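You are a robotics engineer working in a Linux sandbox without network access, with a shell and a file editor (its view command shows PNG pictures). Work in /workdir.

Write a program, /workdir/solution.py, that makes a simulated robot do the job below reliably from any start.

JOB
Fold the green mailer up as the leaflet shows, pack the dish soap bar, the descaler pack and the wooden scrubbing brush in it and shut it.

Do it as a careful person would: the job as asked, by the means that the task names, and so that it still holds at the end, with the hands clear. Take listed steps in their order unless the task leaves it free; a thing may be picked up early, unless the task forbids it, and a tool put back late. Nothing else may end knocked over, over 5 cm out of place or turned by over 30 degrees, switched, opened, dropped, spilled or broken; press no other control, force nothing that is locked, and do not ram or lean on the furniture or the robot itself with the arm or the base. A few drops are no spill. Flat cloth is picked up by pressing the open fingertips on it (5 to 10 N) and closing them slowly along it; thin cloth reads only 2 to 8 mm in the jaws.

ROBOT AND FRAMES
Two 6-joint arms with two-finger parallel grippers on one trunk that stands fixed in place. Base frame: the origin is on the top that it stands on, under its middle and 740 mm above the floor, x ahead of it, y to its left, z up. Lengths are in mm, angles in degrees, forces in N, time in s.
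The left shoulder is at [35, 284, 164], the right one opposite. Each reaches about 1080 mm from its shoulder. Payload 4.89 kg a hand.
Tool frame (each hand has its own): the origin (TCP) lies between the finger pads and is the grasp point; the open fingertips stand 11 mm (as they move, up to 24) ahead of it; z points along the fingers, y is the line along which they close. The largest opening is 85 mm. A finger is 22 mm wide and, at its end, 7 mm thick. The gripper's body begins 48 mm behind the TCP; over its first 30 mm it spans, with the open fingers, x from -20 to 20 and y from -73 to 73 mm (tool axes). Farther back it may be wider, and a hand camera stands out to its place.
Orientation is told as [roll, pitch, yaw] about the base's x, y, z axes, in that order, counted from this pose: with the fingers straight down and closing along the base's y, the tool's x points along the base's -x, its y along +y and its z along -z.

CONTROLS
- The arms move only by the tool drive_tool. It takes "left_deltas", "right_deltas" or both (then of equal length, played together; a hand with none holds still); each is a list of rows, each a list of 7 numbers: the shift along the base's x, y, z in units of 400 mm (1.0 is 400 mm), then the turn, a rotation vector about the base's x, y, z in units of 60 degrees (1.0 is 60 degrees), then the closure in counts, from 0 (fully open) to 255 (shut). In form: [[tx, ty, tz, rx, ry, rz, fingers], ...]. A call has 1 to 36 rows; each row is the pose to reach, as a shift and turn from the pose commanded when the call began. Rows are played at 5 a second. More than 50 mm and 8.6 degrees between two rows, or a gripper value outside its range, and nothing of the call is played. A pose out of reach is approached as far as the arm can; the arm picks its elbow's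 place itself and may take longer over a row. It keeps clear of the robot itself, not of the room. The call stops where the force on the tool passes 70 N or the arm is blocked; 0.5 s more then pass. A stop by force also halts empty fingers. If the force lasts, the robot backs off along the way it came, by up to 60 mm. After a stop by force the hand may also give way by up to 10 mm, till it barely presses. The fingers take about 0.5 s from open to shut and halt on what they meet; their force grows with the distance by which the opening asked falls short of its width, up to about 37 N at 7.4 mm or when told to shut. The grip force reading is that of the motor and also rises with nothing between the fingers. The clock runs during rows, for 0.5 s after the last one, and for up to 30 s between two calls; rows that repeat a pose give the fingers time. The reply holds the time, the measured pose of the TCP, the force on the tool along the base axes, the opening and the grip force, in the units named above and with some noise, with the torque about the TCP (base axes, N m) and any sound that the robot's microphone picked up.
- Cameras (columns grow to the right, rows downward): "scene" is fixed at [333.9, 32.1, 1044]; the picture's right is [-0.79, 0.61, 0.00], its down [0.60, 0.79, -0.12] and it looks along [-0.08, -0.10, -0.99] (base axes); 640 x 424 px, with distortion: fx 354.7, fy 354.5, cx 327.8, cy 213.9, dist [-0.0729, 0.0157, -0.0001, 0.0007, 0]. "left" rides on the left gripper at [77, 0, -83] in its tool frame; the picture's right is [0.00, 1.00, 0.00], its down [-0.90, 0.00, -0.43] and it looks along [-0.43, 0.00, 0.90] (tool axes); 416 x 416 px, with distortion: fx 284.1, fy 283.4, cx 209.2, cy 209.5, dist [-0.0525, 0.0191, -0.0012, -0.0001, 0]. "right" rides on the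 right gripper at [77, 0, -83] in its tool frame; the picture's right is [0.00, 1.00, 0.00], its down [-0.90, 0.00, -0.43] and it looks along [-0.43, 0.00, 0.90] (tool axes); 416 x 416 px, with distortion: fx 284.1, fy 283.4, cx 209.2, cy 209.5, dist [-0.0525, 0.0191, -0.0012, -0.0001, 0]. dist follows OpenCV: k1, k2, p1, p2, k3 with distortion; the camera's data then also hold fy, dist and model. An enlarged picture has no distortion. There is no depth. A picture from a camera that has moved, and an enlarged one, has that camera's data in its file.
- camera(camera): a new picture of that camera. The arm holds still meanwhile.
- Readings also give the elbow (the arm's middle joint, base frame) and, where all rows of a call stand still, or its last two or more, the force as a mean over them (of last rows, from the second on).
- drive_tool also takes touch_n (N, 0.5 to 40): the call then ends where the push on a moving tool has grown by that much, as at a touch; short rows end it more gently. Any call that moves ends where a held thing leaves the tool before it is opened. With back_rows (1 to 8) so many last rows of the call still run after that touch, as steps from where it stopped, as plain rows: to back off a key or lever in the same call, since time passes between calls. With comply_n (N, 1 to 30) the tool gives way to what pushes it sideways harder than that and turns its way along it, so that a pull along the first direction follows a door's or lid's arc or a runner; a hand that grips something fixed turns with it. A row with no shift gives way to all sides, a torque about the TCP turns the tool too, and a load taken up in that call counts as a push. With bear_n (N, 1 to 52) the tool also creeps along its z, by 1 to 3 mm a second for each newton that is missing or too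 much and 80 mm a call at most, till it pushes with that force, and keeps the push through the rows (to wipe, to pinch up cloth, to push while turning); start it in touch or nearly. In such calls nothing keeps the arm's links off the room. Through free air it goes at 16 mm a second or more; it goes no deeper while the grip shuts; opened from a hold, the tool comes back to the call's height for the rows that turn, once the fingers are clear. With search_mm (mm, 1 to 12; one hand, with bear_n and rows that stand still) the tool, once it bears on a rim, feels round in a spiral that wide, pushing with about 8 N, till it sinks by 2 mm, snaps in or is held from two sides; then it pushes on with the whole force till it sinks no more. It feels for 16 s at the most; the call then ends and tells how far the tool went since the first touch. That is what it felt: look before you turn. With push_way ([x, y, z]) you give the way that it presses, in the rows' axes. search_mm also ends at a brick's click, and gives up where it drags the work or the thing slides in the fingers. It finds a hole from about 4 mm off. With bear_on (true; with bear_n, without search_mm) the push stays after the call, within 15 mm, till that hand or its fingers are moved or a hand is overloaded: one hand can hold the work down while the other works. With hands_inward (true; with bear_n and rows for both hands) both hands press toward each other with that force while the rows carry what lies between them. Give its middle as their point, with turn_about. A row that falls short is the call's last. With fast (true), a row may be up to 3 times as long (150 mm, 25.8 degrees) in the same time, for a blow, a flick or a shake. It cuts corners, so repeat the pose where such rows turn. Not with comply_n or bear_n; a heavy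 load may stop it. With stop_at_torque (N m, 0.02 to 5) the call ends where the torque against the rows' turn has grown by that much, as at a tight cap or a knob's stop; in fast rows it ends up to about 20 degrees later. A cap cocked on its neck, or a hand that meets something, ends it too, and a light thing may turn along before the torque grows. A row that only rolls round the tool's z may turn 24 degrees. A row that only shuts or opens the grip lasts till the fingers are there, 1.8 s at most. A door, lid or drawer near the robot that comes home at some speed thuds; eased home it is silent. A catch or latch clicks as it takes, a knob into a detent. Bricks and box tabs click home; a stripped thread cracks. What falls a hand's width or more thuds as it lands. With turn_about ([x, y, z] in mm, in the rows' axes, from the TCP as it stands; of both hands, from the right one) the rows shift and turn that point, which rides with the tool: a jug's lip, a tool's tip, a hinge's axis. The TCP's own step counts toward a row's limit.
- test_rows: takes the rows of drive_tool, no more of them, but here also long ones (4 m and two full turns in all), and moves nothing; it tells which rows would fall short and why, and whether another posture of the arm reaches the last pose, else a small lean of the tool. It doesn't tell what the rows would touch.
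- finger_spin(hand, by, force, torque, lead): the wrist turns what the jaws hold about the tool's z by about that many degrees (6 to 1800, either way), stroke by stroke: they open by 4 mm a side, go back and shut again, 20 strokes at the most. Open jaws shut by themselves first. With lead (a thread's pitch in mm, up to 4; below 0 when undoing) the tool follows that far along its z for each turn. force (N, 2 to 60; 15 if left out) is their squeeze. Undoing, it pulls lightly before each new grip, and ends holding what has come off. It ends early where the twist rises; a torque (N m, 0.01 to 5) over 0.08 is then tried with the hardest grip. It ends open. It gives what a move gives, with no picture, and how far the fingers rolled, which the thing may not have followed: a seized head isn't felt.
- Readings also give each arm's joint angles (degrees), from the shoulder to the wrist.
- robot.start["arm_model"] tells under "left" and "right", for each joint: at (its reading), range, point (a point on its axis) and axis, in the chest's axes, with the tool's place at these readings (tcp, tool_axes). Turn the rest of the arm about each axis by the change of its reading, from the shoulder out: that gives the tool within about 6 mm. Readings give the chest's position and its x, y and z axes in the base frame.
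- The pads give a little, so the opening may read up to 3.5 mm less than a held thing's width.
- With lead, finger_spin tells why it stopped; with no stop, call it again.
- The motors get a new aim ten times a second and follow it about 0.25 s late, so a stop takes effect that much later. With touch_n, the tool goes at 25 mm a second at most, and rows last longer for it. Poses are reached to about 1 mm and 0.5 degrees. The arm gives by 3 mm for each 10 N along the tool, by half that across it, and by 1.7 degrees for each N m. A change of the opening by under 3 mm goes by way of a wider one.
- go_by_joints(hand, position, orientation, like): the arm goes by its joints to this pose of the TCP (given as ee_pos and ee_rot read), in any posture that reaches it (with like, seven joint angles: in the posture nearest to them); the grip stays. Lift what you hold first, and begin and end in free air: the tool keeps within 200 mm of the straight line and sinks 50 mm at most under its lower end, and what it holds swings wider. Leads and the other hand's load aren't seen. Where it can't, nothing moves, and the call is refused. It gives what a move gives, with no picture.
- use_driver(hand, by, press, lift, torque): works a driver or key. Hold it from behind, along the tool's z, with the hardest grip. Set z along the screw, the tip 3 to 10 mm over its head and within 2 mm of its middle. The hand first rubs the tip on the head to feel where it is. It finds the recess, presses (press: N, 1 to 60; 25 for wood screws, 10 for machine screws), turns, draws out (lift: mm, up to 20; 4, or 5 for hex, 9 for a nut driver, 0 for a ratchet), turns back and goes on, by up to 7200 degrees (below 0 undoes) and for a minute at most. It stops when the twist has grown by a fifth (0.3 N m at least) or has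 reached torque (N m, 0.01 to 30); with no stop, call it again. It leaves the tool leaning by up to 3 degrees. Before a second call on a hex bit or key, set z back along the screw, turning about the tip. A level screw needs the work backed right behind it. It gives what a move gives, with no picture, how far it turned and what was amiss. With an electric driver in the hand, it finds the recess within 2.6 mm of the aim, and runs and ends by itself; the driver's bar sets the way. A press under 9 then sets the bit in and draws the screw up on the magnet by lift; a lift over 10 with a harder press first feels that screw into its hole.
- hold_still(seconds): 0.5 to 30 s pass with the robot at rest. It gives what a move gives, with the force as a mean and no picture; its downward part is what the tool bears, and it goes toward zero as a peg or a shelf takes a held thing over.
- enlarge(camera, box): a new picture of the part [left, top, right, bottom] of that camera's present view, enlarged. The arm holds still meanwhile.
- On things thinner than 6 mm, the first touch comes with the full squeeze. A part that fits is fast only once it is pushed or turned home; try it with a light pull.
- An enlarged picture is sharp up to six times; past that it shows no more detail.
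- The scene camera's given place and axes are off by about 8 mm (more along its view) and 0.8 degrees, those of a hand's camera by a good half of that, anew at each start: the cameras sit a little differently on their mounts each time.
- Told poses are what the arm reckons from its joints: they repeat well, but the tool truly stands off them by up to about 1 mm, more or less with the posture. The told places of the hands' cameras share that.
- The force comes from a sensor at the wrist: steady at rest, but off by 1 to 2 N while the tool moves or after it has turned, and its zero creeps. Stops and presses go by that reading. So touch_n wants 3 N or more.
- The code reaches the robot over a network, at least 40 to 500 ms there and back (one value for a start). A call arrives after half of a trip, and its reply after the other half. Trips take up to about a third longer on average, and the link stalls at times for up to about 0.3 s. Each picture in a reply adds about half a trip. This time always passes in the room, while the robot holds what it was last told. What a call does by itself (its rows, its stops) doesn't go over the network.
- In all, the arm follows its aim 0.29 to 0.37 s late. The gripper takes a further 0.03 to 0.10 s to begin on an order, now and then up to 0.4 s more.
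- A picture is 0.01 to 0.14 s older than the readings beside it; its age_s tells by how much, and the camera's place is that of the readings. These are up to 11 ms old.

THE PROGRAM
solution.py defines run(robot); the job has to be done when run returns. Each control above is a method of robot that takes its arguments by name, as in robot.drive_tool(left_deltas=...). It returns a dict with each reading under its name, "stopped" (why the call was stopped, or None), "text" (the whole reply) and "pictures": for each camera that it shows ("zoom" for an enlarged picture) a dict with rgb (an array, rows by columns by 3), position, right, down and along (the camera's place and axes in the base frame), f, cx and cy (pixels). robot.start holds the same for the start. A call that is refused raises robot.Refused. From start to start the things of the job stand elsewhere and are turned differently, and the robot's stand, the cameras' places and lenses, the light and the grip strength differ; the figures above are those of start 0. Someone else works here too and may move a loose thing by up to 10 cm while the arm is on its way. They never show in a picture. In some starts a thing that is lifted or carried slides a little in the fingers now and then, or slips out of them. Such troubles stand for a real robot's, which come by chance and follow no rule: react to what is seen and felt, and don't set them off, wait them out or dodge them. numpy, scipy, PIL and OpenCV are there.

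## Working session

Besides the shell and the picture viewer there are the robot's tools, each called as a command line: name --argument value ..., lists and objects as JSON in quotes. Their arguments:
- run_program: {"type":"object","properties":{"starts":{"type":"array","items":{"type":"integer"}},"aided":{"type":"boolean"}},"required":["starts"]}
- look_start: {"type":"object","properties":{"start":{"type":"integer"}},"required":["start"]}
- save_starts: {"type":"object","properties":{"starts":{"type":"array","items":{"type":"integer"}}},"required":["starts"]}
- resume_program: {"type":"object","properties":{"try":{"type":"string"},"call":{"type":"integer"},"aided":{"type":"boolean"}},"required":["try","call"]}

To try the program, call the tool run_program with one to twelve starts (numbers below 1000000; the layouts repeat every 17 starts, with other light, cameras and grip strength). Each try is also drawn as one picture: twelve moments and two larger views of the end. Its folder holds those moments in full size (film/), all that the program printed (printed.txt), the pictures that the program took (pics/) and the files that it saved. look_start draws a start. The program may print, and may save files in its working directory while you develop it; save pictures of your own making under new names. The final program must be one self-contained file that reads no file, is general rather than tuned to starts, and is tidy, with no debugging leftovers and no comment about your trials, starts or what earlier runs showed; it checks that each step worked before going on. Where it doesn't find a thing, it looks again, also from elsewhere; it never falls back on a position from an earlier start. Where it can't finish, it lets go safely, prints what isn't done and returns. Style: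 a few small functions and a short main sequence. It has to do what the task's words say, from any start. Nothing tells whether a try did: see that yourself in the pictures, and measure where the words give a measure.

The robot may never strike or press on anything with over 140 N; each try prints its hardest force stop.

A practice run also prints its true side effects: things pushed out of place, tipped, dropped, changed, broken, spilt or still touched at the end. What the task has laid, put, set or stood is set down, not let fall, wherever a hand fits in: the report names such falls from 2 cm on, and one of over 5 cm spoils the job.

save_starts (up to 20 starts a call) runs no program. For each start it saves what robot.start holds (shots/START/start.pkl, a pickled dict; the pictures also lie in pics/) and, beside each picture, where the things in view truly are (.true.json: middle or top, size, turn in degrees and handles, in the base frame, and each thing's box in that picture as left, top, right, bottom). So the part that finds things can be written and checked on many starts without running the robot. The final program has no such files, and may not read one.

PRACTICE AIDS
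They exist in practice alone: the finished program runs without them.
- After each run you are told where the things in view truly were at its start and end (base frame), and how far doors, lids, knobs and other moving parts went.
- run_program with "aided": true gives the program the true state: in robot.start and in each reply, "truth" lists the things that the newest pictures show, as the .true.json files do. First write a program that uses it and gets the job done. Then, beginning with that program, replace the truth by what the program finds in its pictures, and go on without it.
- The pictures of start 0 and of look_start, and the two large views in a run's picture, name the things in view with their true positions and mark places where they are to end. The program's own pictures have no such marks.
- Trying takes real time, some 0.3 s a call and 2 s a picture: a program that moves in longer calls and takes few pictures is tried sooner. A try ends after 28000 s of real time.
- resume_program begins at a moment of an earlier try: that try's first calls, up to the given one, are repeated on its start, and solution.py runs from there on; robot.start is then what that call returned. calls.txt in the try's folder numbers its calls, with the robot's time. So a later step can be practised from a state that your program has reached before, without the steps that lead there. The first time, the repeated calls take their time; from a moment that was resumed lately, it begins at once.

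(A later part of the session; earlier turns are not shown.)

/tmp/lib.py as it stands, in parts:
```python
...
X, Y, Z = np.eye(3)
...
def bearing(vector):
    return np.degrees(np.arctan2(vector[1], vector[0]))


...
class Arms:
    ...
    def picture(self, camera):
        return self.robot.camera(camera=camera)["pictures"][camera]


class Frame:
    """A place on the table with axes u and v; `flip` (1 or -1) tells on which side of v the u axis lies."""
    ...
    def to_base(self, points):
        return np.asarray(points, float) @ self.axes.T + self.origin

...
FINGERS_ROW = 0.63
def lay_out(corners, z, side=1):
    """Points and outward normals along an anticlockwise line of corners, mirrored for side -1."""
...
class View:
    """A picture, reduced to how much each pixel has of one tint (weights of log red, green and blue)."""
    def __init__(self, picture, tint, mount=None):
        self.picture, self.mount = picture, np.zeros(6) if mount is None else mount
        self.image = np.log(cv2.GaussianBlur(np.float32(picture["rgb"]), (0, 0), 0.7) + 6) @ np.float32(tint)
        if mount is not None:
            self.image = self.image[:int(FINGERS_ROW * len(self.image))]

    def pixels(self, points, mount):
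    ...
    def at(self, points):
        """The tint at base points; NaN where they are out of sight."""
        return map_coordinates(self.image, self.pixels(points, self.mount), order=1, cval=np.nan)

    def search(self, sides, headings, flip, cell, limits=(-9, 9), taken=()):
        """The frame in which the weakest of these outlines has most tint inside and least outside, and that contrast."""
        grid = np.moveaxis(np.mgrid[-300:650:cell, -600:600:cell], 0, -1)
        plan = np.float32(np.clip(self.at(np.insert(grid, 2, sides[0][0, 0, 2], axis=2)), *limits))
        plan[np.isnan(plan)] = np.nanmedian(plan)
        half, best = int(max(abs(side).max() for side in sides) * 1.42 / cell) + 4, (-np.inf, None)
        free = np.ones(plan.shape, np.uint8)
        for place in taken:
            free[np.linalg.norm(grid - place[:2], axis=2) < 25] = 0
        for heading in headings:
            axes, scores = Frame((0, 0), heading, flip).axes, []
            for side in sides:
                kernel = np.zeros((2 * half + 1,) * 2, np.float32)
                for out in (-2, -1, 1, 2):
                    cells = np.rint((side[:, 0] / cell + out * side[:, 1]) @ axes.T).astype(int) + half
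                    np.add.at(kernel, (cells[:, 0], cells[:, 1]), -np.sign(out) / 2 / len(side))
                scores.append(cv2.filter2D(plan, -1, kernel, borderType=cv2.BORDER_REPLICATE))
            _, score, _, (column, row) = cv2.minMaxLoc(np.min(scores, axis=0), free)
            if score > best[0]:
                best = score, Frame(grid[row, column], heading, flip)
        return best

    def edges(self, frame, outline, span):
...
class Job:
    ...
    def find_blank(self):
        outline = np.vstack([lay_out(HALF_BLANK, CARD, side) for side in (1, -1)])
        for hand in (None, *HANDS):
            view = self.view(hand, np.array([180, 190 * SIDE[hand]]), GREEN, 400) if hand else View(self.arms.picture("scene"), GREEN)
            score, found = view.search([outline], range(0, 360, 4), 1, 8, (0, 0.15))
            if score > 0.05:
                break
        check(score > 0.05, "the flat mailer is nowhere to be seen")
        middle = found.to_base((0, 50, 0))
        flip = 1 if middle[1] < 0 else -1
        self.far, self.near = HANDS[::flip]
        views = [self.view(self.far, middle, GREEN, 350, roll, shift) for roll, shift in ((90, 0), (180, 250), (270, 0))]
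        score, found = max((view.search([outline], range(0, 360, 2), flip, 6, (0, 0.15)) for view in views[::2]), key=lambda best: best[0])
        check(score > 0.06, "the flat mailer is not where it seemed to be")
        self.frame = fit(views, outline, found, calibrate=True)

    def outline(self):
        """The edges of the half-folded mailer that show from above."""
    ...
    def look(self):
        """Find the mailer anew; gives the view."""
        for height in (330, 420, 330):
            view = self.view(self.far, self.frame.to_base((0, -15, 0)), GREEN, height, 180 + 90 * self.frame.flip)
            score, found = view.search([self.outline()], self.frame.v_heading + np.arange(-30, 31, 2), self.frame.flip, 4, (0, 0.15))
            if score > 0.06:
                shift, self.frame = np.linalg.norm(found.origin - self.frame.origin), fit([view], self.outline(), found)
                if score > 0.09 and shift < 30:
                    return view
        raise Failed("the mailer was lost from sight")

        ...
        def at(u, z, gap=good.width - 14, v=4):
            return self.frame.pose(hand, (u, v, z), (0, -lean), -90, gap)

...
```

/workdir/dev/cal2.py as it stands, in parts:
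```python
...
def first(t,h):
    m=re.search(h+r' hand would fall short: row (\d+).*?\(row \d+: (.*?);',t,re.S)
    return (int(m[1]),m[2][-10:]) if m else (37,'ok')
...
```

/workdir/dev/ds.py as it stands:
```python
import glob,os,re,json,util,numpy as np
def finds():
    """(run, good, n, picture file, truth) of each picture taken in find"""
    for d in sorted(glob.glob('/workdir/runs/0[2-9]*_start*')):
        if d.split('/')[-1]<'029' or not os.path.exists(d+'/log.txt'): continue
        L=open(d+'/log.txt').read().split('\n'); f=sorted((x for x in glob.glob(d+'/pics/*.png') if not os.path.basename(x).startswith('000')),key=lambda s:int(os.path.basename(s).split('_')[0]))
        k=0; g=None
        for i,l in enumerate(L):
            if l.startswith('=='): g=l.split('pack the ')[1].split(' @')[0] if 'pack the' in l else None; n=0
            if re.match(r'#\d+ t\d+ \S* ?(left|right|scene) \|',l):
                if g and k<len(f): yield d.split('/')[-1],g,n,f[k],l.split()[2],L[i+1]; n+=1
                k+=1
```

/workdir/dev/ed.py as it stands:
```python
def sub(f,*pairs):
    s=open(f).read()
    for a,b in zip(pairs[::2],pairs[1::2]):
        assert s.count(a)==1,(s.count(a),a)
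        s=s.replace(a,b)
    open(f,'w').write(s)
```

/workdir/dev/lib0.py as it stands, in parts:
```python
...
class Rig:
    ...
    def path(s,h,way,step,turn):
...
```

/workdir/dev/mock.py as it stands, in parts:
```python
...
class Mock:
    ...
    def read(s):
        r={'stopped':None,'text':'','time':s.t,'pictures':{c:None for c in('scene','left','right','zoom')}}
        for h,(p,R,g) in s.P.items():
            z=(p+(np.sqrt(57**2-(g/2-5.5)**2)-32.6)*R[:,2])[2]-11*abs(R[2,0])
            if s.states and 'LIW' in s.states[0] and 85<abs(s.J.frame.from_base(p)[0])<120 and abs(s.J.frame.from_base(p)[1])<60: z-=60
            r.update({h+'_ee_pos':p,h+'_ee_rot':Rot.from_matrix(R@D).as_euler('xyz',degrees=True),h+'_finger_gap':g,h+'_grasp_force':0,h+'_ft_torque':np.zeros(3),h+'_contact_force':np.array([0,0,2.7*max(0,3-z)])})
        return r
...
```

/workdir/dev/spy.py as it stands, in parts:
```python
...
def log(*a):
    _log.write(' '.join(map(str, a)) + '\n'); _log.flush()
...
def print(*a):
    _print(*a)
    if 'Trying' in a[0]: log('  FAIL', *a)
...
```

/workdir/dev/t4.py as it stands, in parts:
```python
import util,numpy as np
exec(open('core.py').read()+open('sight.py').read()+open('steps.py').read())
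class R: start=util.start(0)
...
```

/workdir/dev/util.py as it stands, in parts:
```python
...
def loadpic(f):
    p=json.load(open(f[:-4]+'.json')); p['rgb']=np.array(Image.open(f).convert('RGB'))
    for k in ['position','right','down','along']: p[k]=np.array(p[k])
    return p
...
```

```bash
cd /workdir/dev; python - <<'E'
from ed import sub
sub('sight.py',
'''        self.image = np.log(cv2.GaussianBlur(np.float32(picture["rgb"]), (0, 0), 0.7) + 6) @ np.float32(tint)
        if mount is not None:
            self.image = self.image[:int(FINGERS_ROW * len(self.image))]
''','''        self.logs = np.log(cv2.GaussianBlur(np.float32(picture["rgb"]), (0, 0), 0.7) + 6)
        if mount is not None:
            self.logs = self.logs[:int(FINGERS_ROW * len(self.logs))]
        self.image = self.logs @ np.float32(tint)
''',
'''    def search(self, sides, headings, flip, cell, limits=(-9, 9), taken=()):
        """The frame in which the weakest of these outlines has most tint inside and least outside, and that contrast."""
        grid = np.moveaxis(np.mgrid[-300:650:cell, -600:600:cell], 0, -1)
        plan = np.float32(np.clip(self.at(np.insert(grid, 2, sides[0][0, 0, 2], axis=2)), *limits))
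        plan[np.isnan(plan)] = np.nanmedian(plan)
        half, best = int(max(abs(side).max() for side in sides) * 1.42 / cell) + 4, (-np.inf, None)
        free = np.ones(plan.shape, np.uint8)
        for place in taken:
            free[np.linalg.norm(grid - place[:2], axis=2) < 25] = 0
        for heading in headings:
            axes, scores = Frame((0, 0), heading, flip).axes, []
            for side in sides:
                kernel = np.zeros((2 * half + 1,) * 2, np.float32)
                for out in (-2, -1, 1, 2):
                    cells = np.rint((side[:, 0] / cell + out * side[:, 1]) @ axes.T).astype(int) + half
                    np.add.at(kernel, (cells[:, 0], cells[:, 1]), -np.sign(out) / 2 / len(side))
                scores.append(cv2.filter2D(plan, -1, kernel, borderType=cv2.BORDER_REPLICATE))
            _, score, _, (column, row) = cv2.minMaxLoc(np.min(scores, axis=0), free)
            if score > best[0]:
                best = score, Frame(grid[row, column], heading, flip)
        return best
''','''    def plan(self, z, cell):
        """A grid over the table and the tint that shows on it at this height."""
        grid = np.moveaxis(np.mgrid[-300:650:cell, -600:600:cell], 0, -1)
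        return grid, np.float32(self.at(np.insert(grid, 2, z, axis=2)))

    def search(self, outline, headings, flip, cell):
        """The frame in which the outline has most tint inside and least outside, and that contrast."""
        grid, plan = self.plan(outline[0, 0, 2], cell)
        plan = np.clip(np.nan_to_num(plan), 0, 0.15)
        half, best = int(abs(outline).max() * 1.42 / cell) + 4, (-np.inf, None)
        for heading in headings:
            axes, kernel = Frame((0, 0), heading, flip).axes, np.zeros((2 * half + 1,) * 2, np.float32)
            for out in (-2, -1, 1, 2):
                cells = np.rint((outline[:, 0] / cell + out * outline[:, 1]) @ axes.T).astype(int) + half
                np.add.at(kernel, (cells[:, 0], cells[:, 1]), -np.sign(out) / 2 / len(outline))
            _, score, _, (column, row) = cv2.minMaxLoc(cv2.filter2D(plan, -1, kernel, borderType=cv2.BORDER_REPLICATE))
            if score > best[0]:
                best = score, Frame(grid[row, column], heading, flip)
        return best

    def bars(self, contrast, z):
        """The frame, length and width of each bar that has this much more tint than the wooden table, largest first."""
        grid, plan = self.plan(z, 1.5)
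        wood = np.median(self.image[(np.diff(self.logs) < -0.1).all(axis=2)])
        patches, _ = cv2.findContours(cv2.medianBlur(np.uint8(plan > wood + contrast), 5), cv2.RETR_EXTERNAL, cv2.CHAIN_APPROX_SIMPLE)
        for patch in sorted(patches, key=cv2.contourArea, reverse=True):
            corners = cv2.boxPoints(cv2.minAreaRect(np.float32(grid[patch[:, 0, 1], patch[:, 0, 0]])))
            across, along = sorted(np.diff(corners[:3], axis=0), key=np.linalg.norm)
            yield Frame(corners.mean(0), bearing(along), 1), np.linalg.norm(along), np.linalg.norm(across)
''')
s=open('steps.py').read()
s=s.replace('view.search([outline]','view.search(outline').replace('view.search([self.outline()]','view.search(self.outline()').replace(', (0, 0.15))',')')
open('steps.py','w').write(s)
E
grep -n "search(" steps.py | cut -c1-170; cat core.py sight.py steps.py main.py > /tmp/lib.py; cat > t11.py <<'E'
import sys; sys.path.insert(0,'/tmp')
import ds,util,re,numpy as np, lib, cv2, pickle
np.set_printoptions(precision=1,suppress=True,linewidth=200)
G={'dish soap bar':(76,46,(-0.5,1.5,-1),0.28),'descaler pack':(84,42,(-0.8,-0.2,1),0.72),'wooden scrubbing brush':(88,36,(1,-1.5,0.5),0.06)}
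O=[]
for k,(r,g,n,f,w,s) in enumerate(ds.finds()):
    if k%2!=int(sys.argv[1]): continue
    L,W,t,c=G[g]; V=lib.View(util.loadpic(f),t,np.zeros(6))
    O.append((r,g,n,f,w,s,[(*F.origin[:2],F.v_heading,l,b) for F,l,b in V.bars(c,22) if l>25]))
pickle.dump(O,open(f'/tmp/bars{sys.argv[1]}.pkl','wb'))
E
(python t11.py 0 &); time python t11.py 1; sleep 5; cat > t12.py <<'E'
import pickle,re,numpy as np,os
np.set_printoptions(precision=1,suppress=True,linewidth=200)
O=sorted(pickle.load(open('/tmp/bars0.pkl','rb'))+pickle.load(open('/tmp/bars1.pkl','rb')),key=lambda o:o[:3]); R={}; X={}
for r,g,n,f,w,s,B in O:
    m=[float(x.replace(',','.')) for x in re.findall(r'-?\d+,\d*',s)]
    ok='SEE' in s and 'mailer' not in s and not(len(m)>5 and abs(m[4])+abs(m[5])>15)
    if ok and B and np.hypot(B[0][0]-m[1],B[0][1]-m[2])<15: R.setdefault((g,min(n,1)),[]).append([np.hypot(B[0][0]-m[1],B[0][1]-m[2]),(B[0][2]-m[3]+90)%180-90,*B[0][3:]]); X.setdefault(g,[]).extend((int(b[3]),int(b[4])) for b in B[1:])
    elif 'look' in w and n==2 and B: R.setdefault((g,'box'),[]).append([0,0,*B[0][3:]]); X.setdefault(g,[]).extend((int(b[3]),int(b[4])) for b in B[1:])
    else: print(r,g.split()[-1],n,os.path.basename(f)[:3],w[-4:],'MISS'*ok,np.int32(B).tolist()[:3])
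for k,x in sorted(R.items(),key=str): print(k,len(x),*np.percentile(x,[0,50,100],axis=0))
for g in X: print(g,len(X[g]),sorted(X[g])[::-1][:12])
E
python t12.py
```

```text
121:            score, found = view.search(outline, range(0, 360, 4), 1, 8)
129:        score, found = max((view.search(outline, range(0, 360, 2), flip, 6) for view in views[::2]), key=lambda best: best[0])
147:            score, found = view.search(self.outline(), self.frame.v_heading + np.arange(-30, 31, 2), self.frame.flip, 4)
409:        score, found = view.search(sides, range(0, 180, 6), 1, 3, taken=map(self.frame.to_base, self.packed))
029_start0 pack 3 213 look  [[220, -151, -7, 93, 51], [88, -286, -59, 60, 27]]
029_start0 bar 0 215 find MISS [[219, -85, -2, 126, 123], [241, 110, -15, 79, 50]]
029_start0 bar 1 217 find MISS [[208, -43, 53, 101, 80], [241, 110, -15, 78, 48]]
029_start16 bar 0 212 find MISS [[220, -80, 89, 143, 135], [111, 225, -88, 76, 48]]
029_start16 brush 0 231 find  [[181, 226, 87, 85, 34]]
029_start16 brush 1 233 find  []
029_start2 pack 3 214 look  [[220, 147, 6, 92, 52], [-63, -18, 13, 120, 63], [87, 284, 59, 54, 29]]
029_start2 bar 0 217 find MISS [[225, 84, -1, 129, 124], [138, -251, -64, 77, 51]]
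030_start1 bar 0 212 find MISS [[212, -60, 88, 159, 148], [197, 271, 47, 77, 51]]
030_start3 bar 0 215 find MISS [[217, -69, 87, 162, 150], [110, 181, -49, 76, 49]]
030_start4 bar 0 223 find MISS [[215, -62, 87, 164, 146], [207, 336, 14, 78, 53]]
030_start5 bar 0 210 find MISS [[214, -71, 89, 158, 144], [270, 287, -1, 79, 51]]
030_start9 bar 0 212 find MISS [[226, -70, 87, 166, 146], [211, 160, -53, 77, 49]]
031_start10 bar 0 215 find MISS [[219, -70, 88, 162, 147], [132, 127, -11, 80, 53]]
031_start11 bar 0 212 find MISS [[230, -58, 87, 152, 143], [269, 304, -8, 79, 52]]
031_start13 bar 0 215 find MISS [[219, -76, 88, 156, 148], [148, 224, -63, 79, 51]]
031_start14 bar 0 213 find MISS [[224, -75, 88, 158, 142], [219, 124, -78, 80, 50]]
031_start14 bar 1 215 find MISS [[196, -25, 53, 117, 65], [218, 125, -79, 78, 49]]
031_start15 bar 0 213 find MISS [[221, 71, -88, 159, 146], [95, -182, 46, 78, 54]]
031_start6 bar 0 218 find MISS [[221, -63, 88, 151, 145], [345, 273, 87, 79, 51]]
031_start7 pack 2 210 look  []
031_start7 pack 5 223 look  []
031_start7 pack 8 235 look  []
031_start8 bar 0 213 find MISS [[218, -70, 88, 163, 145], [277, 240, -37, 79, 49]]
032_start102022 bar 0 214 find MISS [[218, -69, 87, 161, 146], [275, 277, -2, 78, 51]]
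032_start13209 bar 0 233 find MISS [[213, -69, 87, 160, 147], [237, 119, -16, 80, 52]]
032_start13209 bar 1 235 find MISS [[211, -20, 54, 128, 103], [241, 121, -16, 80, 50]]
032_start194 bar 0 217 find MISS [[228, -69, 88, 164, 141], [315, 217, 49, 78, 49]]
032_start20979 bar 0 212 find MISS [[224, -73, 88, 155, 142], [214, 254, 46, 78, 50]]
032_start2229 bar 0 216 find MISS [[216, 62, -87, 155, 141], [132, -259, -63, 77, 52]]
032_start238060 bar 0 212 find MISS [[223, -69, 87, 160, 147], [209, 160, -53, 79, 50]]
032_start403 bar 0 218 find MISS [[216, -68, 88, 157, 143], [264, 199, 64, 78, 49]]
032_start49303 bar 0 219 find MISS [[210, -67, 88, 160, 146], [107, 188, -48, 77, 51]]
032_start510203 bar 0 215 find MISS [[227, -65, 88, 168, 143], [126, 229, -88, 75, 48]]
032_start5115 bar 0 216 find MISS [[217, 62, -86, 147, 143], [94, -182, 46, 78, 53]]
032_start850365 bar 0 211 find MISS [[218, -74, 88, 155, 142], [277, 234, -38, 78, 48]]
032_start990 bar 0 226 find MISS [[216, -67, 89, 160, 145], [200, 336, 14, 79, 53]]
033_start10 pack 3 246 find  [[260, -122, -29, 84, 29]]
033_start10 pack 4 248 find  [[258, -129, -26, 87, 58]]
033_start10 pack 5 250 find  [[12, 441, 11, 176, 37], [-96, 206, 11, 121, 38]]
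033_start10 pack 6 252 find  [[82, 256, 30, 110, 64]]
033_start10 pack 7 254 find MISS [[35, -281, -9, 194, 56], [267, -120, 0, 85, 57]]
033_start10 pack 8 257 find  [[260, -121, -2, 69, 60]]
033_start10 pack 9 262 look  [[260, -132, 0, 70, 57]]
033_start10 pack 10 264 find  [[259, -120, -29, 86, 28]]
033_start10 pack 11 266 find  [[258, -129, -26, 86, 59]]
033_start10 pack 12 268 find  [[12, 441, 11, 179, 39], [-96, 207, 12, 118, 37]]
033_start10 pack 13 270 find  [[81, 256, 30, 112, 65]]
033_start10 pack 14 273 find MISS [[36, -282, -10, 194, 56], [267, -118, 0, 85, 57]]
033_start10 pack 15 275 find  [[259, -122, -2, 70, 60]]
033_start10 pack 16 280 look  [[260, -132, 0, 70, 57]]
033_start10 pack 17 282 find  [[260, -122, -29, 84, 29]]
033_start10 pack 18 284 find  [[258, -132, -18, 84, 61]]
033_start10 pack 19 286 find  [[12, 441, 11, 177, 38], [-96, 206, 11, 118, 37]]
033_start10 pack 20 289 find  [[83, 256, 32, 110, 64]]
033_start10 pack 21 291 find MISS [[35, -281, -10, 193, 56], [267, -118, 0, 87, 54]]
033_start10 pack 22 293 find  [[259, -122, -2, 69, 60]]
033_start10 bar 0 196 find MISS [[219, -69, 87, 159, 147], [131, 128, -12, 79, 51]]
033_start10 bar 3 212 find MISS [[219, -71, 88, 163, 147], [279, 79, 0, 78, 54]]
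033_start10 bar 4 214 find MISS [[245, -44, -56, 166, 126], [282, 77, -2, 78, 48], [159, -39, -44, 39, 11]]
033_start10 bar 5 227 look  [[205, -108, 87, 245, 173], [94, -106, 82, 35, 8]]
033_start11 pack 5 257 look  [[226, -126, -3, 90, 50]]
033_start11 bar 0 196 find MISS [[230, -66, 87, 166, 144], [270, 304, -9, 80, 52]]
033_start11 bar 3 210 find MISS [[229, -67, 87, 170, 144], [270, 304, -8, 79, 52]]
033_start11 bar 5 227 look  [[212, -94, 86, 236, 160]]
033_start13 bar 0 235 find MISS [[221, -75, 87, 154, 148], [147, 223, -61, 80, 51]]
033_start13209 bar 0 200 find MISS [[213, -67, 87, 158, 147], [237, 119, -16, 80, 51]]
033_start13209 bar 1 202 find MISS [[213, -20, 54, 129, 106], [241, 121, -16, 80, 50]]
033_start14 bar 0 194 find MISS [[224, -75, 88, 160, 143], [219, 123, -79, 81, 49]]
033_start14 bar 1 197 find MISS [[197, -25, 53, 122, 68], [218, 124, -79, 78, 49]]
033_start20979 bar 0 196 find MISS [[222, -74, 88, 156, 142], [214, 254, 46, 77, 51]]
033_start20979 brush 2 245 look  []
033_start238060 bar 0 197 find MISS [[224, -74, 88, 169, 145], [209, 160, -53, 78, 49]]
033_start6 bar 0 259 find MISS [[221, -69, 88, 163, 146], [345, 273, 87, 79, 51]]
034_start10 pack 3 260 find  [[246, -106, -26, 70, 42]]
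034_start10 bar 0 197 find MISS [[219, -70, 87, 162, 145], [131, 127, -12, 80, 53]]
034_start10 bar 3 213 find MISS [[219, -69, 87, 160, 147], [280, 78, 0, 78, 54]]
034_start10 bar 4 215 find MISS [[246, -45, -57, 170, 125], [284, 74, -2, 78, 48], [157, -37, -44, 39, 12]]
034_start10 bar 5 224 look  [[205, -107, 87, 245, 172], [279, 152, -3, 74, 56], [94, -109, -81, 27, 7]]
034_start10 bar 6 226 find MISS [[219, -71, 88, 162, 146], [277, 162, -2, 79, 50]]
034_start10 bar 8 241 look  [[207, -108, 86, 247, 170], [93, -97, 85, 26, 6]]
034_start11 pack 5 256 look  [[222, -137, -5, 91, 49]]
034_start11 bar 0 196 find MISS [[229, -65, 88, 166, 145], [270, 304, -9, 79, 52]]
034_start11 bar 3 209 find MISS [[228, -67, 88, 170, 146], [270, 304, -8, 79, 52]]
034_start11 bar 5 226 look  [[213, -95, 88, 235, 159]]
034_start13209 bar 0 199 find MISS [[213, -67, 88, 158, 145], [237, 119, -16, 80, 52]]
034_start13209 bar 1 201 find MISS [[212, -20, 54, 129, 106], [241, 121, -16, 80, 50]]
034_start14 bar 0 195 find MISS [[223, -76, 89, 161, 141], [218, 123, -79, 81, 50]]
034_start14 bar 1 197 find MISS [[196, -25, 53, 124, 68], [218, 124, -79, 79, 49]]
034_start20979 bar 0 195 find MISS [[223, -75, 88, 157, 143], [214, 254, 46, 77, 50]]
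034_start2229 bar 0 194 find MISS [[216, 64, -87, 158, 144], [132, -258, -63, 78, 53]]
034_start2229 brush 5 263 look  [[232, 97, 7, 53, 31]]
034_start403 bar 0 194 find MISS [[215, -70, 89, 159, 143], [261, 201, 57, 77, 49]]
035_start10209 bar 0 195 find MISS [[222, -72, 87, 158, 145], [205, 157, -53, 80, 50]]
035_start11911 bar 0 195 find MISS [[218, -71, 88, 158, 143], [255, 298, -8, 80, 52]]
035_start15313 bar 0 196 find MISS [[219, -76, 88, 149, 144], [145, 222, -63, 81, 50]]
035_start17010 bar 0 195 find MISS [[222, -70, 87, 158, 144], [135, 126, -12, 78, 52]]
035_start17010 bar 1 198 find MISS [[-177, 38, 0, 99, 68], [126, -81, 38, 117, 55], [138, 124, -14, 81, 48]]
035_start1702 bar 0 200 find MISS [[216, 66, -86, 153, 148], [126, -260, -63, 81, 55]]
035_start1702 brush 3 254 find  [[232, -122, -70, 92, 15]]
035_start1702 brush 4 256 find  []
035_start1702 brush 5 264 look  [[233, -129, -72, 100, 24]]
035_start1702 brush 6 267 find  [[232, -122, -70, 93, 16]]
035_start1702 brush 7 269 find  []
035_start1702 brush 8 271 find  [[238, -136, -71, 93, 20]]
035_start1702 brush 9 273 find  [[227, -112, -75, 38, 29]]
035_start1702 brush 10 279 look  [[233, -129, -72, 101, 25]]
035_start1702 brush 11 281 find  [[232, -121, -69, 93, 15]]
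035_start1702 brush 12 284 find  []
035_start1702 brush 13 286 find  [[238, -135, -71, 95, 20]]
035_start1702 brush 14 288 find  [[231, -106, -44, 38, 22]]
035_start3415 bar 0 195 find MISS [[218, 70, -88, 154, 145], [94, -179, 46, 78, 53]]
035_start5114 pack 2 227 look  []
035_start5114 pack 5 245 look  [[218, -149, -5, 91, 50]]
035_start5114 bar 0 195 find MISS [[221, -68, 89, 161, 143], [219, 130, -78, 81, 50]]
035_start5114 bar 1 197 find MISS [[198, -20, 53, 125, 70], [220, 129, -79, 79, 49]]
035_start6804 bar 0 205 find MISS [[223, -73, 88, 167, 144], [207, 328, 14, 78, 53]]
035_start8506 bar 0 197 find MISS [[218, -69, 87, 161, 145], [345, 274, 86, 81, 51]]
('descaler pack', 'box') 50 [ 0.   0.  69.  46.9] [ 0.   0.  90.  49.2] [ 0.   0.  94.6 58.5]
('descaler pack', 0) 52 [ 1.2 -1.3 80.4 39. ] [ 5.2 -0.1 82.9 41.5] [10.3  3.4 85.7 43.4]
('descaler pack', 1) 66 [ 0.7 -1.6 81.  40.2] [ 4.7 -0.1 83.8 41.6] [ 9.5  9.3 94.  54.1]
('dish soap bar', 'box') 51 [  0.    0.  136.  113.6] [  0.    0.  239.8 164.4] [  0.    0.  252.1 175.8]
('dish soap bar', 1) 45 [ 0.7 -1.5 75.4 46.4] [ 4.4 -0.1 78.4 49.1] [ 8.3  1.3 83.1 51.8]
('wooden scrubbing brush', 'box') 48 [ 0.  0. 27.  6.] [ 0.   0.  70.5 30.1] [  0.    0.  101.2  36.4]
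('wooden scrubbing brush', 0) 49 [ 1.9 -1.8 86.  33.7] [ 5.9 -0.1 87.9 35.1] [10.5  1.4 91.6 37. ]
('wooden scrubbing brush', 1) 51 [ 1.6 -1.3 85.  34.6] [ 4.9 -0.1 88.7 35.7] [ 8.   1.6 94.4 38.3]
descaler pack 8 [(117, 26), (114, 24), (85, 57), (69, 51), (61, 33), (61, 23), (57, 28), (41, 17)]
dish soap bar 50 [(173, 79), (169, 77), (169, 74), (169, 60), (167, 47), (162, 80), (162, 62), (162, 51), (161, 78), (161, 52), (159, 71), (156, 71)]
wooden scrubbing brush 0 []
real	0m12.862s
user	0m10.766s
sys	0m1.946s
```

```bash
cd /workdir/dev; python - <<'E'
from ed import sub
sub('sight.py',
'''        patches, _ = cv2.findContours(cv2.medianBlur(np.uint8(plan > wood + contrast), 5), cv2.RETR_EXTERNAL, cv2.CHAIN_APPROX_SIMPLE)
        for patch in sorted(patches, key=cv2.contourArea, reverse=True):
            corners = cv2.boxPoints(cv2.minAreaRect(np.float32(grid[patch[:, 0, 1], patch[:, 0, 0]])))
''','''        _, patches = cv2.connectedComponents(cv2.medianBlur(np.uint8(plan > wood + contrast), 5))
        for patch in np.flatnonzero(np.bincount(patches.ravel()) > 250)[1:]:
            corners = cv2.boxPoints(cv2.minAreaRect(np.float32(grid[patches == patch])))
''','''each bar that has this much more tint than the wooden table, largest first."""''','''each patch that has this much more tint than the wooden table."""''')
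E
cat core.py sight.py steps.py main.py > /tmp/lib.py; cat > t11.py <<'E'
import sys; sys.path.insert(0,'/tmp')
import ds,util,re,numpy as np, lib, cv2, pickle, os
np.set_printoptions(precision=0,suppress=True,linewidth=200)
G={'s':('dish soap bar',76,46),'d':('descaler pack',84,42),'b':('wooden scrubbing brush',88,36)}
name,L,W=G[sys.argv[1]]; t=eval(sys.argv[2]); C=eval(sys.argv[3])
D=[]
for r,g,n,f,w,s in ds.finds():
    if g!=name or r[:3]=='029' or r=='033_start10': continue
    m=[float(x.replace(',','.')) for x in re.findall(r'-?\d+,\d*',s)]
    ok='SEE' in s and 'mailer' not in s and not(len(m)>5 and abs(m[4])+abs(m[5])>15)
    V=lib.View(util.loadpic(f),t,np.zeros(6)); P=V.plan(22,1.5); 
    for c in C:
        V.plan=lambda *a:P
        D.append((c,'out' if ok else 'box' if 'look' in w and n==2 else 'other',r,n,m[1:3],[(*F.origin[:2],l,b) for F,l,b in V.bars(c,22)]))
for c in C:
    for kind,tol in (('out',15),('box',75)):
        X=[];miss=[];false=[]
        for c_,k,r,n,at,B in D:
            if c_!=c or k!=kind: continue
            hit=[b for b in B if np.hypot(b[0]-at[0],b[1]-at[1])<tol]
            X+=[b[2:] for b in hit[:1]]; miss+=[r]*(not hit); false+=[b for b in B if b not in hit and -20<b[2]-L<16 and b[3]<W+18]
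        print(c,kind,len(X),*np.percentile(X,[0,5,50,95,100],axis=0),'miss',len(miss),miss[:3],'false',len(false))
    print('   other',[(r[-4:],n,*np.int32(b[2:]).tolist()) for c_,k,r,n,at,B in D if c_==c and k=='other' for b in B if b[2]<130][:9])
E
python t11.py s "(0.2,0.8,-1)" "(0.15,0.25)" > /tmp/a.txt & python t11.py d "(-1,0.25,0.75)" "(0.66,0.72,0.76)"; wait; cat /tmp/a.txt; python t11.py b "(1,-1.25,0.25)" "(-0.05,0.02,0.06,0.08)" > /tmp/a.txt &  python t11.py b "(1,-1.5,0.5)" "(-0.05,0.02,0.045,0.06)"; wait; cat /tmp/a.txt
```

```text
0.66 out 108 [81. 40.] [82. 41.] [84. 42.] [87. 44.] [90. 45.] miss 2 ['034_start10', '034_start10'] false 18
0.66 box 48 [100.  99.] [124. 113.] [235. 171.] [277. 217.] [294. 227.] miss 0 [] false 13
   other [('rt11', 5, 61, 25), ('rt11', 5, 34, 29), ('rt11', 5, 43, 29), ('rt11', 5, 127, 75), ('5114', 5, 105, 18)]
0.72 out 108 [80. 39.] [81. 40.] [83. 41.] [86. 43.] [89. 44.] miss 2 ['034_start10', '034_start10'] false 17
0.72 box 47 [51. 33.] [91. 47.] [102.  62.] [176. 115.] [188. 134.] miss 1 ['035_start5114'] false 13
   other [('art7', 5, 109, 52), ('art7', 8, 112, 35), ('art7', 8, 66, 35), ('art7', 8, 68, 42), ('rt11', 5, 100, 90), ('rt10', 3, 72, 71), ('rt11', 5, 103, 62), ('5114', 5, 94, 52)]
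0.76 out 110 [78. 38.] [79. 38.] [82. 40.] [86. 42.] [102.  64.] miss 0 [] false 1
0.76 box 45 [29. 28.] [89. 49.] [94. 52.] [113. 100.] [168. 111.] miss 3 ['033_start11', '034_start11', '035_start5114'] false 7
   other [('art7', 5, 51, 29), ('art7', 8, 62, 24), ('rt11', 5, 96, 53), ('rt10', 3, 65, 50), ('rt11', 5, 100, 53), ('5114', 5, 93, 51)]
0.15 out 102 [77. 48.] [79. 50.] [81. 53.] [85. 66.] [85. 72.] miss 0 [] false 0
0.15 box 44 [80. 51.] [81. 52.] [84. 54.] [87. 57.] [89. 57.] miss 3 ['033_start11', '034_start10', '034_start11'] false 1
   other [('rt11', 5, 87, 56), ('rt10', 5, 77, 61), ('rt10', 8, 85, 56), ('rt11', 5, 82, 55)]
0.25 out 102 [74. 47.] [77. 48.] [79. 50.] [82. 54.] [83. 66.] miss 0 [] false 0
0.25 box 44 [78. 50.] [80. 51.] [82. 53.] [86. 55.] [87. 56.] miss 3 ['033_start11', '034_start10', '034_start11'] false 1
   other [('rt11', 5, 84, 54), ('rt10', 5, 75, 58), ('rt10', 8, 84, 55), ('rt11', 5, 83, 54)]
-0.05 out 50 [376. 217.] [380. 217.] [390. 218.] [395. 219.] [667. 369.] miss 46 ['030_start1', '030_start3', '030_start5'] false 5
-0.05 box 47 [635. 368.] [642. 368.] [666. 369.] [668. 370.] [669. 370.] miss 0 [] false 5
   other [('2229', 5, 81, 36), ('1702', 3, 45, 25), ('1702', 7, 90, 40), ('1702', 12, 32, 27)]
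0.02 out 96 [87. 37.] [89. 37.] [91. 39.] [95. 40.] [123.  58.] miss 0 [] false 285
0.02 box 45 [69.  9.] [74. 33.] [81. 36.] [88. 39.] [91. 40.] miss 2 ['034_start2229', '035_start1702'] false 94
   other [('2229', 5, 71, 24), ('2229', 5, 75, 34), ('2229', 5, 106, 26), ('2229', 5, 80, 16), ('1702', 3, 109, 27), ('1702', 3, 100, 11), ('1702', 3, 88, 16), ('1702', 3, 70, 32), ('1702', 3, 91, 24)]
0.045 out 96 [86. 35.] [87. 36.] [89. 37.] [93. 38.] [95. 39.] miss 0 [] false 0
0.045 box 43 [54. 29.] [59. 30.] [78. 33.] [87. 37.] [89. 38.] miss 4 ['033_start20979', '033_start6', '034_start2229'] false 2
   other [('2229', 5, 66, 33), ('1702', 3, 95, 17), ('1702', 5, 103, 25), ('1702', 6, 95, 18), ('1702', 8, 94, 21), ('1702', 9, 39, 29), ('1702', 10, 103, 27), ('1702', 11, 96, 17), ('1702', 13, 96, 22)]
0.06 out 96 [85. 34.] [86. 34.] [88. 35.] [92. 37.] [94. 38.] miss 0 [] false 0
0.06 box 43 [34. 26.] [45. 27.] [70. 30.] [84. 35.] [87. 36.] miss 4 ['033_start20979', '033_start6', '034_start2229'] false 2
   other [('2229', 5, 53, 31), ('1702', 3, 92, 15), ('1702', 5, 100, 24), ('1702', 6, 93, 16), ('1702', 8, 93, 20), ('1702', 9, 38, 29), ('1702', 10, 101, 25), ('1702', 11, 93, 15), ('1702', 13, 95, 20)]
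-0.05 out 46 [365. 216.] [372. 217.] [387. 218.] [395. 219.] [396. 219.] miss 50 ['030_start1', '030_start3', '030_start4'] false 0
-0.05 box 47 [82. 38.] [618. 324.] [633. 366.] [657. 369.] [665. 370.] miss 0 [] false 1
   other [('2229', 5, 128, 37), ('2229', 5, 83, 36), ('2229', 5, 45, 24), ('1702', 10, 109, 49), ('1702', 10, 101, 29), ('1702', 12, 32, 27)]
0.02 out 94 [87. 37.] [89. 38.] [91. 39.] [94. 41.] [97. 42.] miss 2 ['034_start2229', '034_start2229'] false 186
0.02 box 45 [76. 12.] [80. 35.] [82. 38.] [90. 40.] [92. 43.] miss 2 ['034_start2229', '035_start1702'] false 152
   other [('2229', 5, 36, 34), ('2229', 5, 78, 34), ('2229', 5, 112, 15), ('2229', 5, 104, 19), ('2229', 5, 73, 25), ('1702', 3, 127, 26), ('1702', 3, 115, 52), ('1702', 3, 45, 36), ('1702', 5, 83, 31)]
0.06 out 96 [85. 34.] [86. 35.] [88. 37.] [92. 39.] [94. 39.] miss 0 [] false 0
0.06 box 45 [37.  9.] [58. 31.] [80. 34.] [87. 39.] [90. 42.] miss 2 ['034_start2229', '035_start1702'] false 2
   other [('2229', 5, 46, 30), ('1702', 3, 95, 18), ('1702', 5, 101, 25), ('1702', 6, 95, 19), ('1702', 8, 95, 27), ('1702', 9, 39, 29), ('1702', 10, 102, 26), ('1702', 11, 95, 19), ('1702', 13, 96, 22)]
0.08 out 96 [83. 32.] [84. 33.] [87. 35.] [90. 37.] [92. 39.] miss 0 [] false 0
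0.08 box 39 [51. 28.] [70. 30.] [76. 32.] [86. 36.] [88. 38.] miss 8 ['031_start15', '032_start2229', '032_start5115'] false 2
   other [('1702', 3, 92, 17), ('1702', 5, 99, 25), ('1702', 6, 93, 17), ('1702', 8, 93, 22), ('1702', 9, 38, 28), ('1702', 10, 100, 25), ('1702', 11, 93, 17), ('1702', 13, 94, 22), ('1702', 14, 37, 22)]
```

```bash
cd /workdir/dev; cp ../dev_bak035/sight.py sight.py; python - <<'E'
from ed import sub
sub('sight.py',
'''        self.image = np.log(cv2.GaussianBlur(np.float32(picture["rgb"]), (0, 0), 0.7) + 6) @ np.float32(tint)
        if mount is not None:
            self.image = self.image[:int(FINGERS_ROW * len(self.image))]
''','''        self.logs = np.log(cv2.GaussianBlur(np.float32(picture["rgb"]), (0, 0), 0.7) + 6)
        if mount is not None:
            self.logs = self.logs[:int(FINGERS_ROW * len(self.logs))]
        self.image = self.logs @ np.float32(tint)

    def wood(self):
        """The tint of the wooden table."""
        brown = (np.diff(self.logs) < -0.1).all(axis=2)
        return np.median(self.image[brown] if brown.any() else self.image)
''',
'''limits=(-9, 9)''','''limits=(0, 0.15)''',
'''        plan = np.float32(np.clip(self.at(np.insert(grid, 2, sides[0][0, 0, 2], axis=2)), *limits))
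        plan[np.isnan(plan)] = np.nanmedian(plan)
''','''        plan = np.float32(np.clip(np.nan_to_num(self.at(np.insert(grid, 2, sides[0][0, 0, 2], axis=2)), nan=-np.inf), *limits))
''')
s=open('steps.py').read()
s=s.replace('view.search(outline','view.search([outline]').replace('view.search(self.outline()','view.search([self.outline()]')
open('steps.py','w').write(s)
E
cat core.py sight.py steps.py main.py > /tmp/lib.py; cat > t11.py <<'E'
import sys; sys.path.insert(0,'/tmp')
import ds,util,re,numpy as np, lib, cv2, pickle, os
cv2.setNumThreads(1)
np.set_printoptions(precision=3,suppress=True,linewidth=200)
G={'s':('dish soap bar',76,46),'d':('descaler pack',84,42),'b':('wooden scrubbing brush',88,36)}
name,L,W=G[sys.argv[1]]; t=eval(sys.argv[2]); lim=np.array(eval(sys.argv[3]))
def best(V,w,taken=()):
    c=np.array([(1,-1),(1,1),(-1,1),(-1,-1),(1,-1)])*[w/2,L/2]
    return V.search([lib.lay_out(c[i:i+2],24) for i in range(4)],range(0,180,6),1,3,V.wood()+lim,taken)
D={}
for k,(r,g,n,f,w,s) in enumerate(ds.finds()):
    if g!=name or r[:3]<'032' or (r=='033_start10' and n>9): continue
    m=[float(x.replace(',','.')) for x in re.findall(r'-?\d+,\d*',s)]
    ok='SEE' in s and 'mailer' not in s and not(len(m)>5 and abs(m[4])+abs(m[5])>15)
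    V=lib.View(util.loadpic(f),t,np.zeros(6)); S=[best(V,x) for x in (W,(W+17)/2,17)]; b=max(S,key=lambda x:x[0])
    tk=[b[1].to_base((0,v,0)) for v in (-30,0,30)]; false=max(best(V,x,tk)[0] for x in (W,17))
    kind='out' if ok else 'box' if 'look' in w and n==2 else 'other'
    D.setdefault(kind,[]).append([x[0] for x in S]+[false])
    if kind=='other': print('  ',r[2:3],r[9:],n,w[-4:],np.array(D[kind][-1]),np.int32(b[1].origin[:2]))
for k in ('out','box'): print(k,len(D[k]),*np.percentile(D[k],[0,8,50,100],axis=0))
E
python t11.py b "(1,-1.25,0.25)" "(0.01,0.11)" > /tmp/a.txt &  python t11.py d "(-0.3,-0.7,1)" "(0.3,0.6)"; wait; cat /tmp/a.txt
```

```text
   3 10 3 find [0.054 0.092 0.156 0.041] [ 261 -126]
   3 10 4 find [0.128 0.073 0.041 0.041] [ 258 -129]
   3 10 5 find [0.076 0.104 0.089 0.089] [-114  201]
   3 10 6 find [0.048 0.041 0.037 0.03 ] [ 90 258]
   3 10 8 find [0.083 0.072 0.056 0.016] [ 264 -126]
   3 10 9 look [0.091 0.074 0.058 0.052] [ 261 -132]
   3 11 5 look [0.203 0.084 0.052 0.061] [ 225 -126]
   4 10 3 find [0.022 0.045 0.067 0.04 ] [ 243 -111]
   4 11 5 look [0.204 0.083 0.055 0.068] [ 222 -138]
   5 5114 5 look [0.197 0.075 0.053 0.054] [ 219 -150]
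out 81 [0.144 0.061 0.048 0.   ] [0.235 0.091 0.06  0.006] [0.276 0.107 0.065 0.033] [0.297 0.126 0.15  0.15 ]
box 36 [0.053 0.039 0.027 0.015] [0.147 0.071 0.051 0.051] [0.194 0.08  0.054 0.057] [0.244 0.093 0.06  0.076]
   4 2229 5 look [0.008 0.012 0.015 0.011] [222  93]
   5 1702 3 find [0.024 0.042 0.069 0.023] [ 231 -123]
   5 1702 4 find [0.004 0.005 0.006 0.006] [303 -66]
   5 1702 5 look [0.033 0.052 0.053 0.012] [ 231 -126]
   5 1702 6 find [0.025 0.041 0.07  0.019] [ 231 -123]
   5 1702 7 find [0.004 0.004 0.008 0.006] [396  27]
   5 1702 8 find [0.03  0.062 0.072 0.013] [ 237 -135]
   5 1702 9 find [0.006 0.008 0.012 0.009] [222 -96]
   5 1702 10 look [0.031 0.051 0.058 0.014] [ 231 -123]
   5 1702 11 find [0.025 0.04  0.07  0.019] [ 231 -123]
   5 1702 12 find [0.003 0.005 0.008 0.006] [396  57]
   5 1702 13 find [0.028 0.061 0.076 0.015] [ 237 -132]
   5 1702 14 find [0.008 0.011 0.014 0.011] [219 -84]
out 72 [0.067 0.037 0.025 0.011] [0.078 0.04  0.026 0.012] [0.089 0.045 0.028 0.015] [0.098 0.061 0.034 0.022]
box 35 [0.008 0.009 0.012 0.01 ] [0.01  0.012 0.02  0.012] [0.031 0.038 0.028 0.014] [0.083 0.056 0.055 0.023]
```

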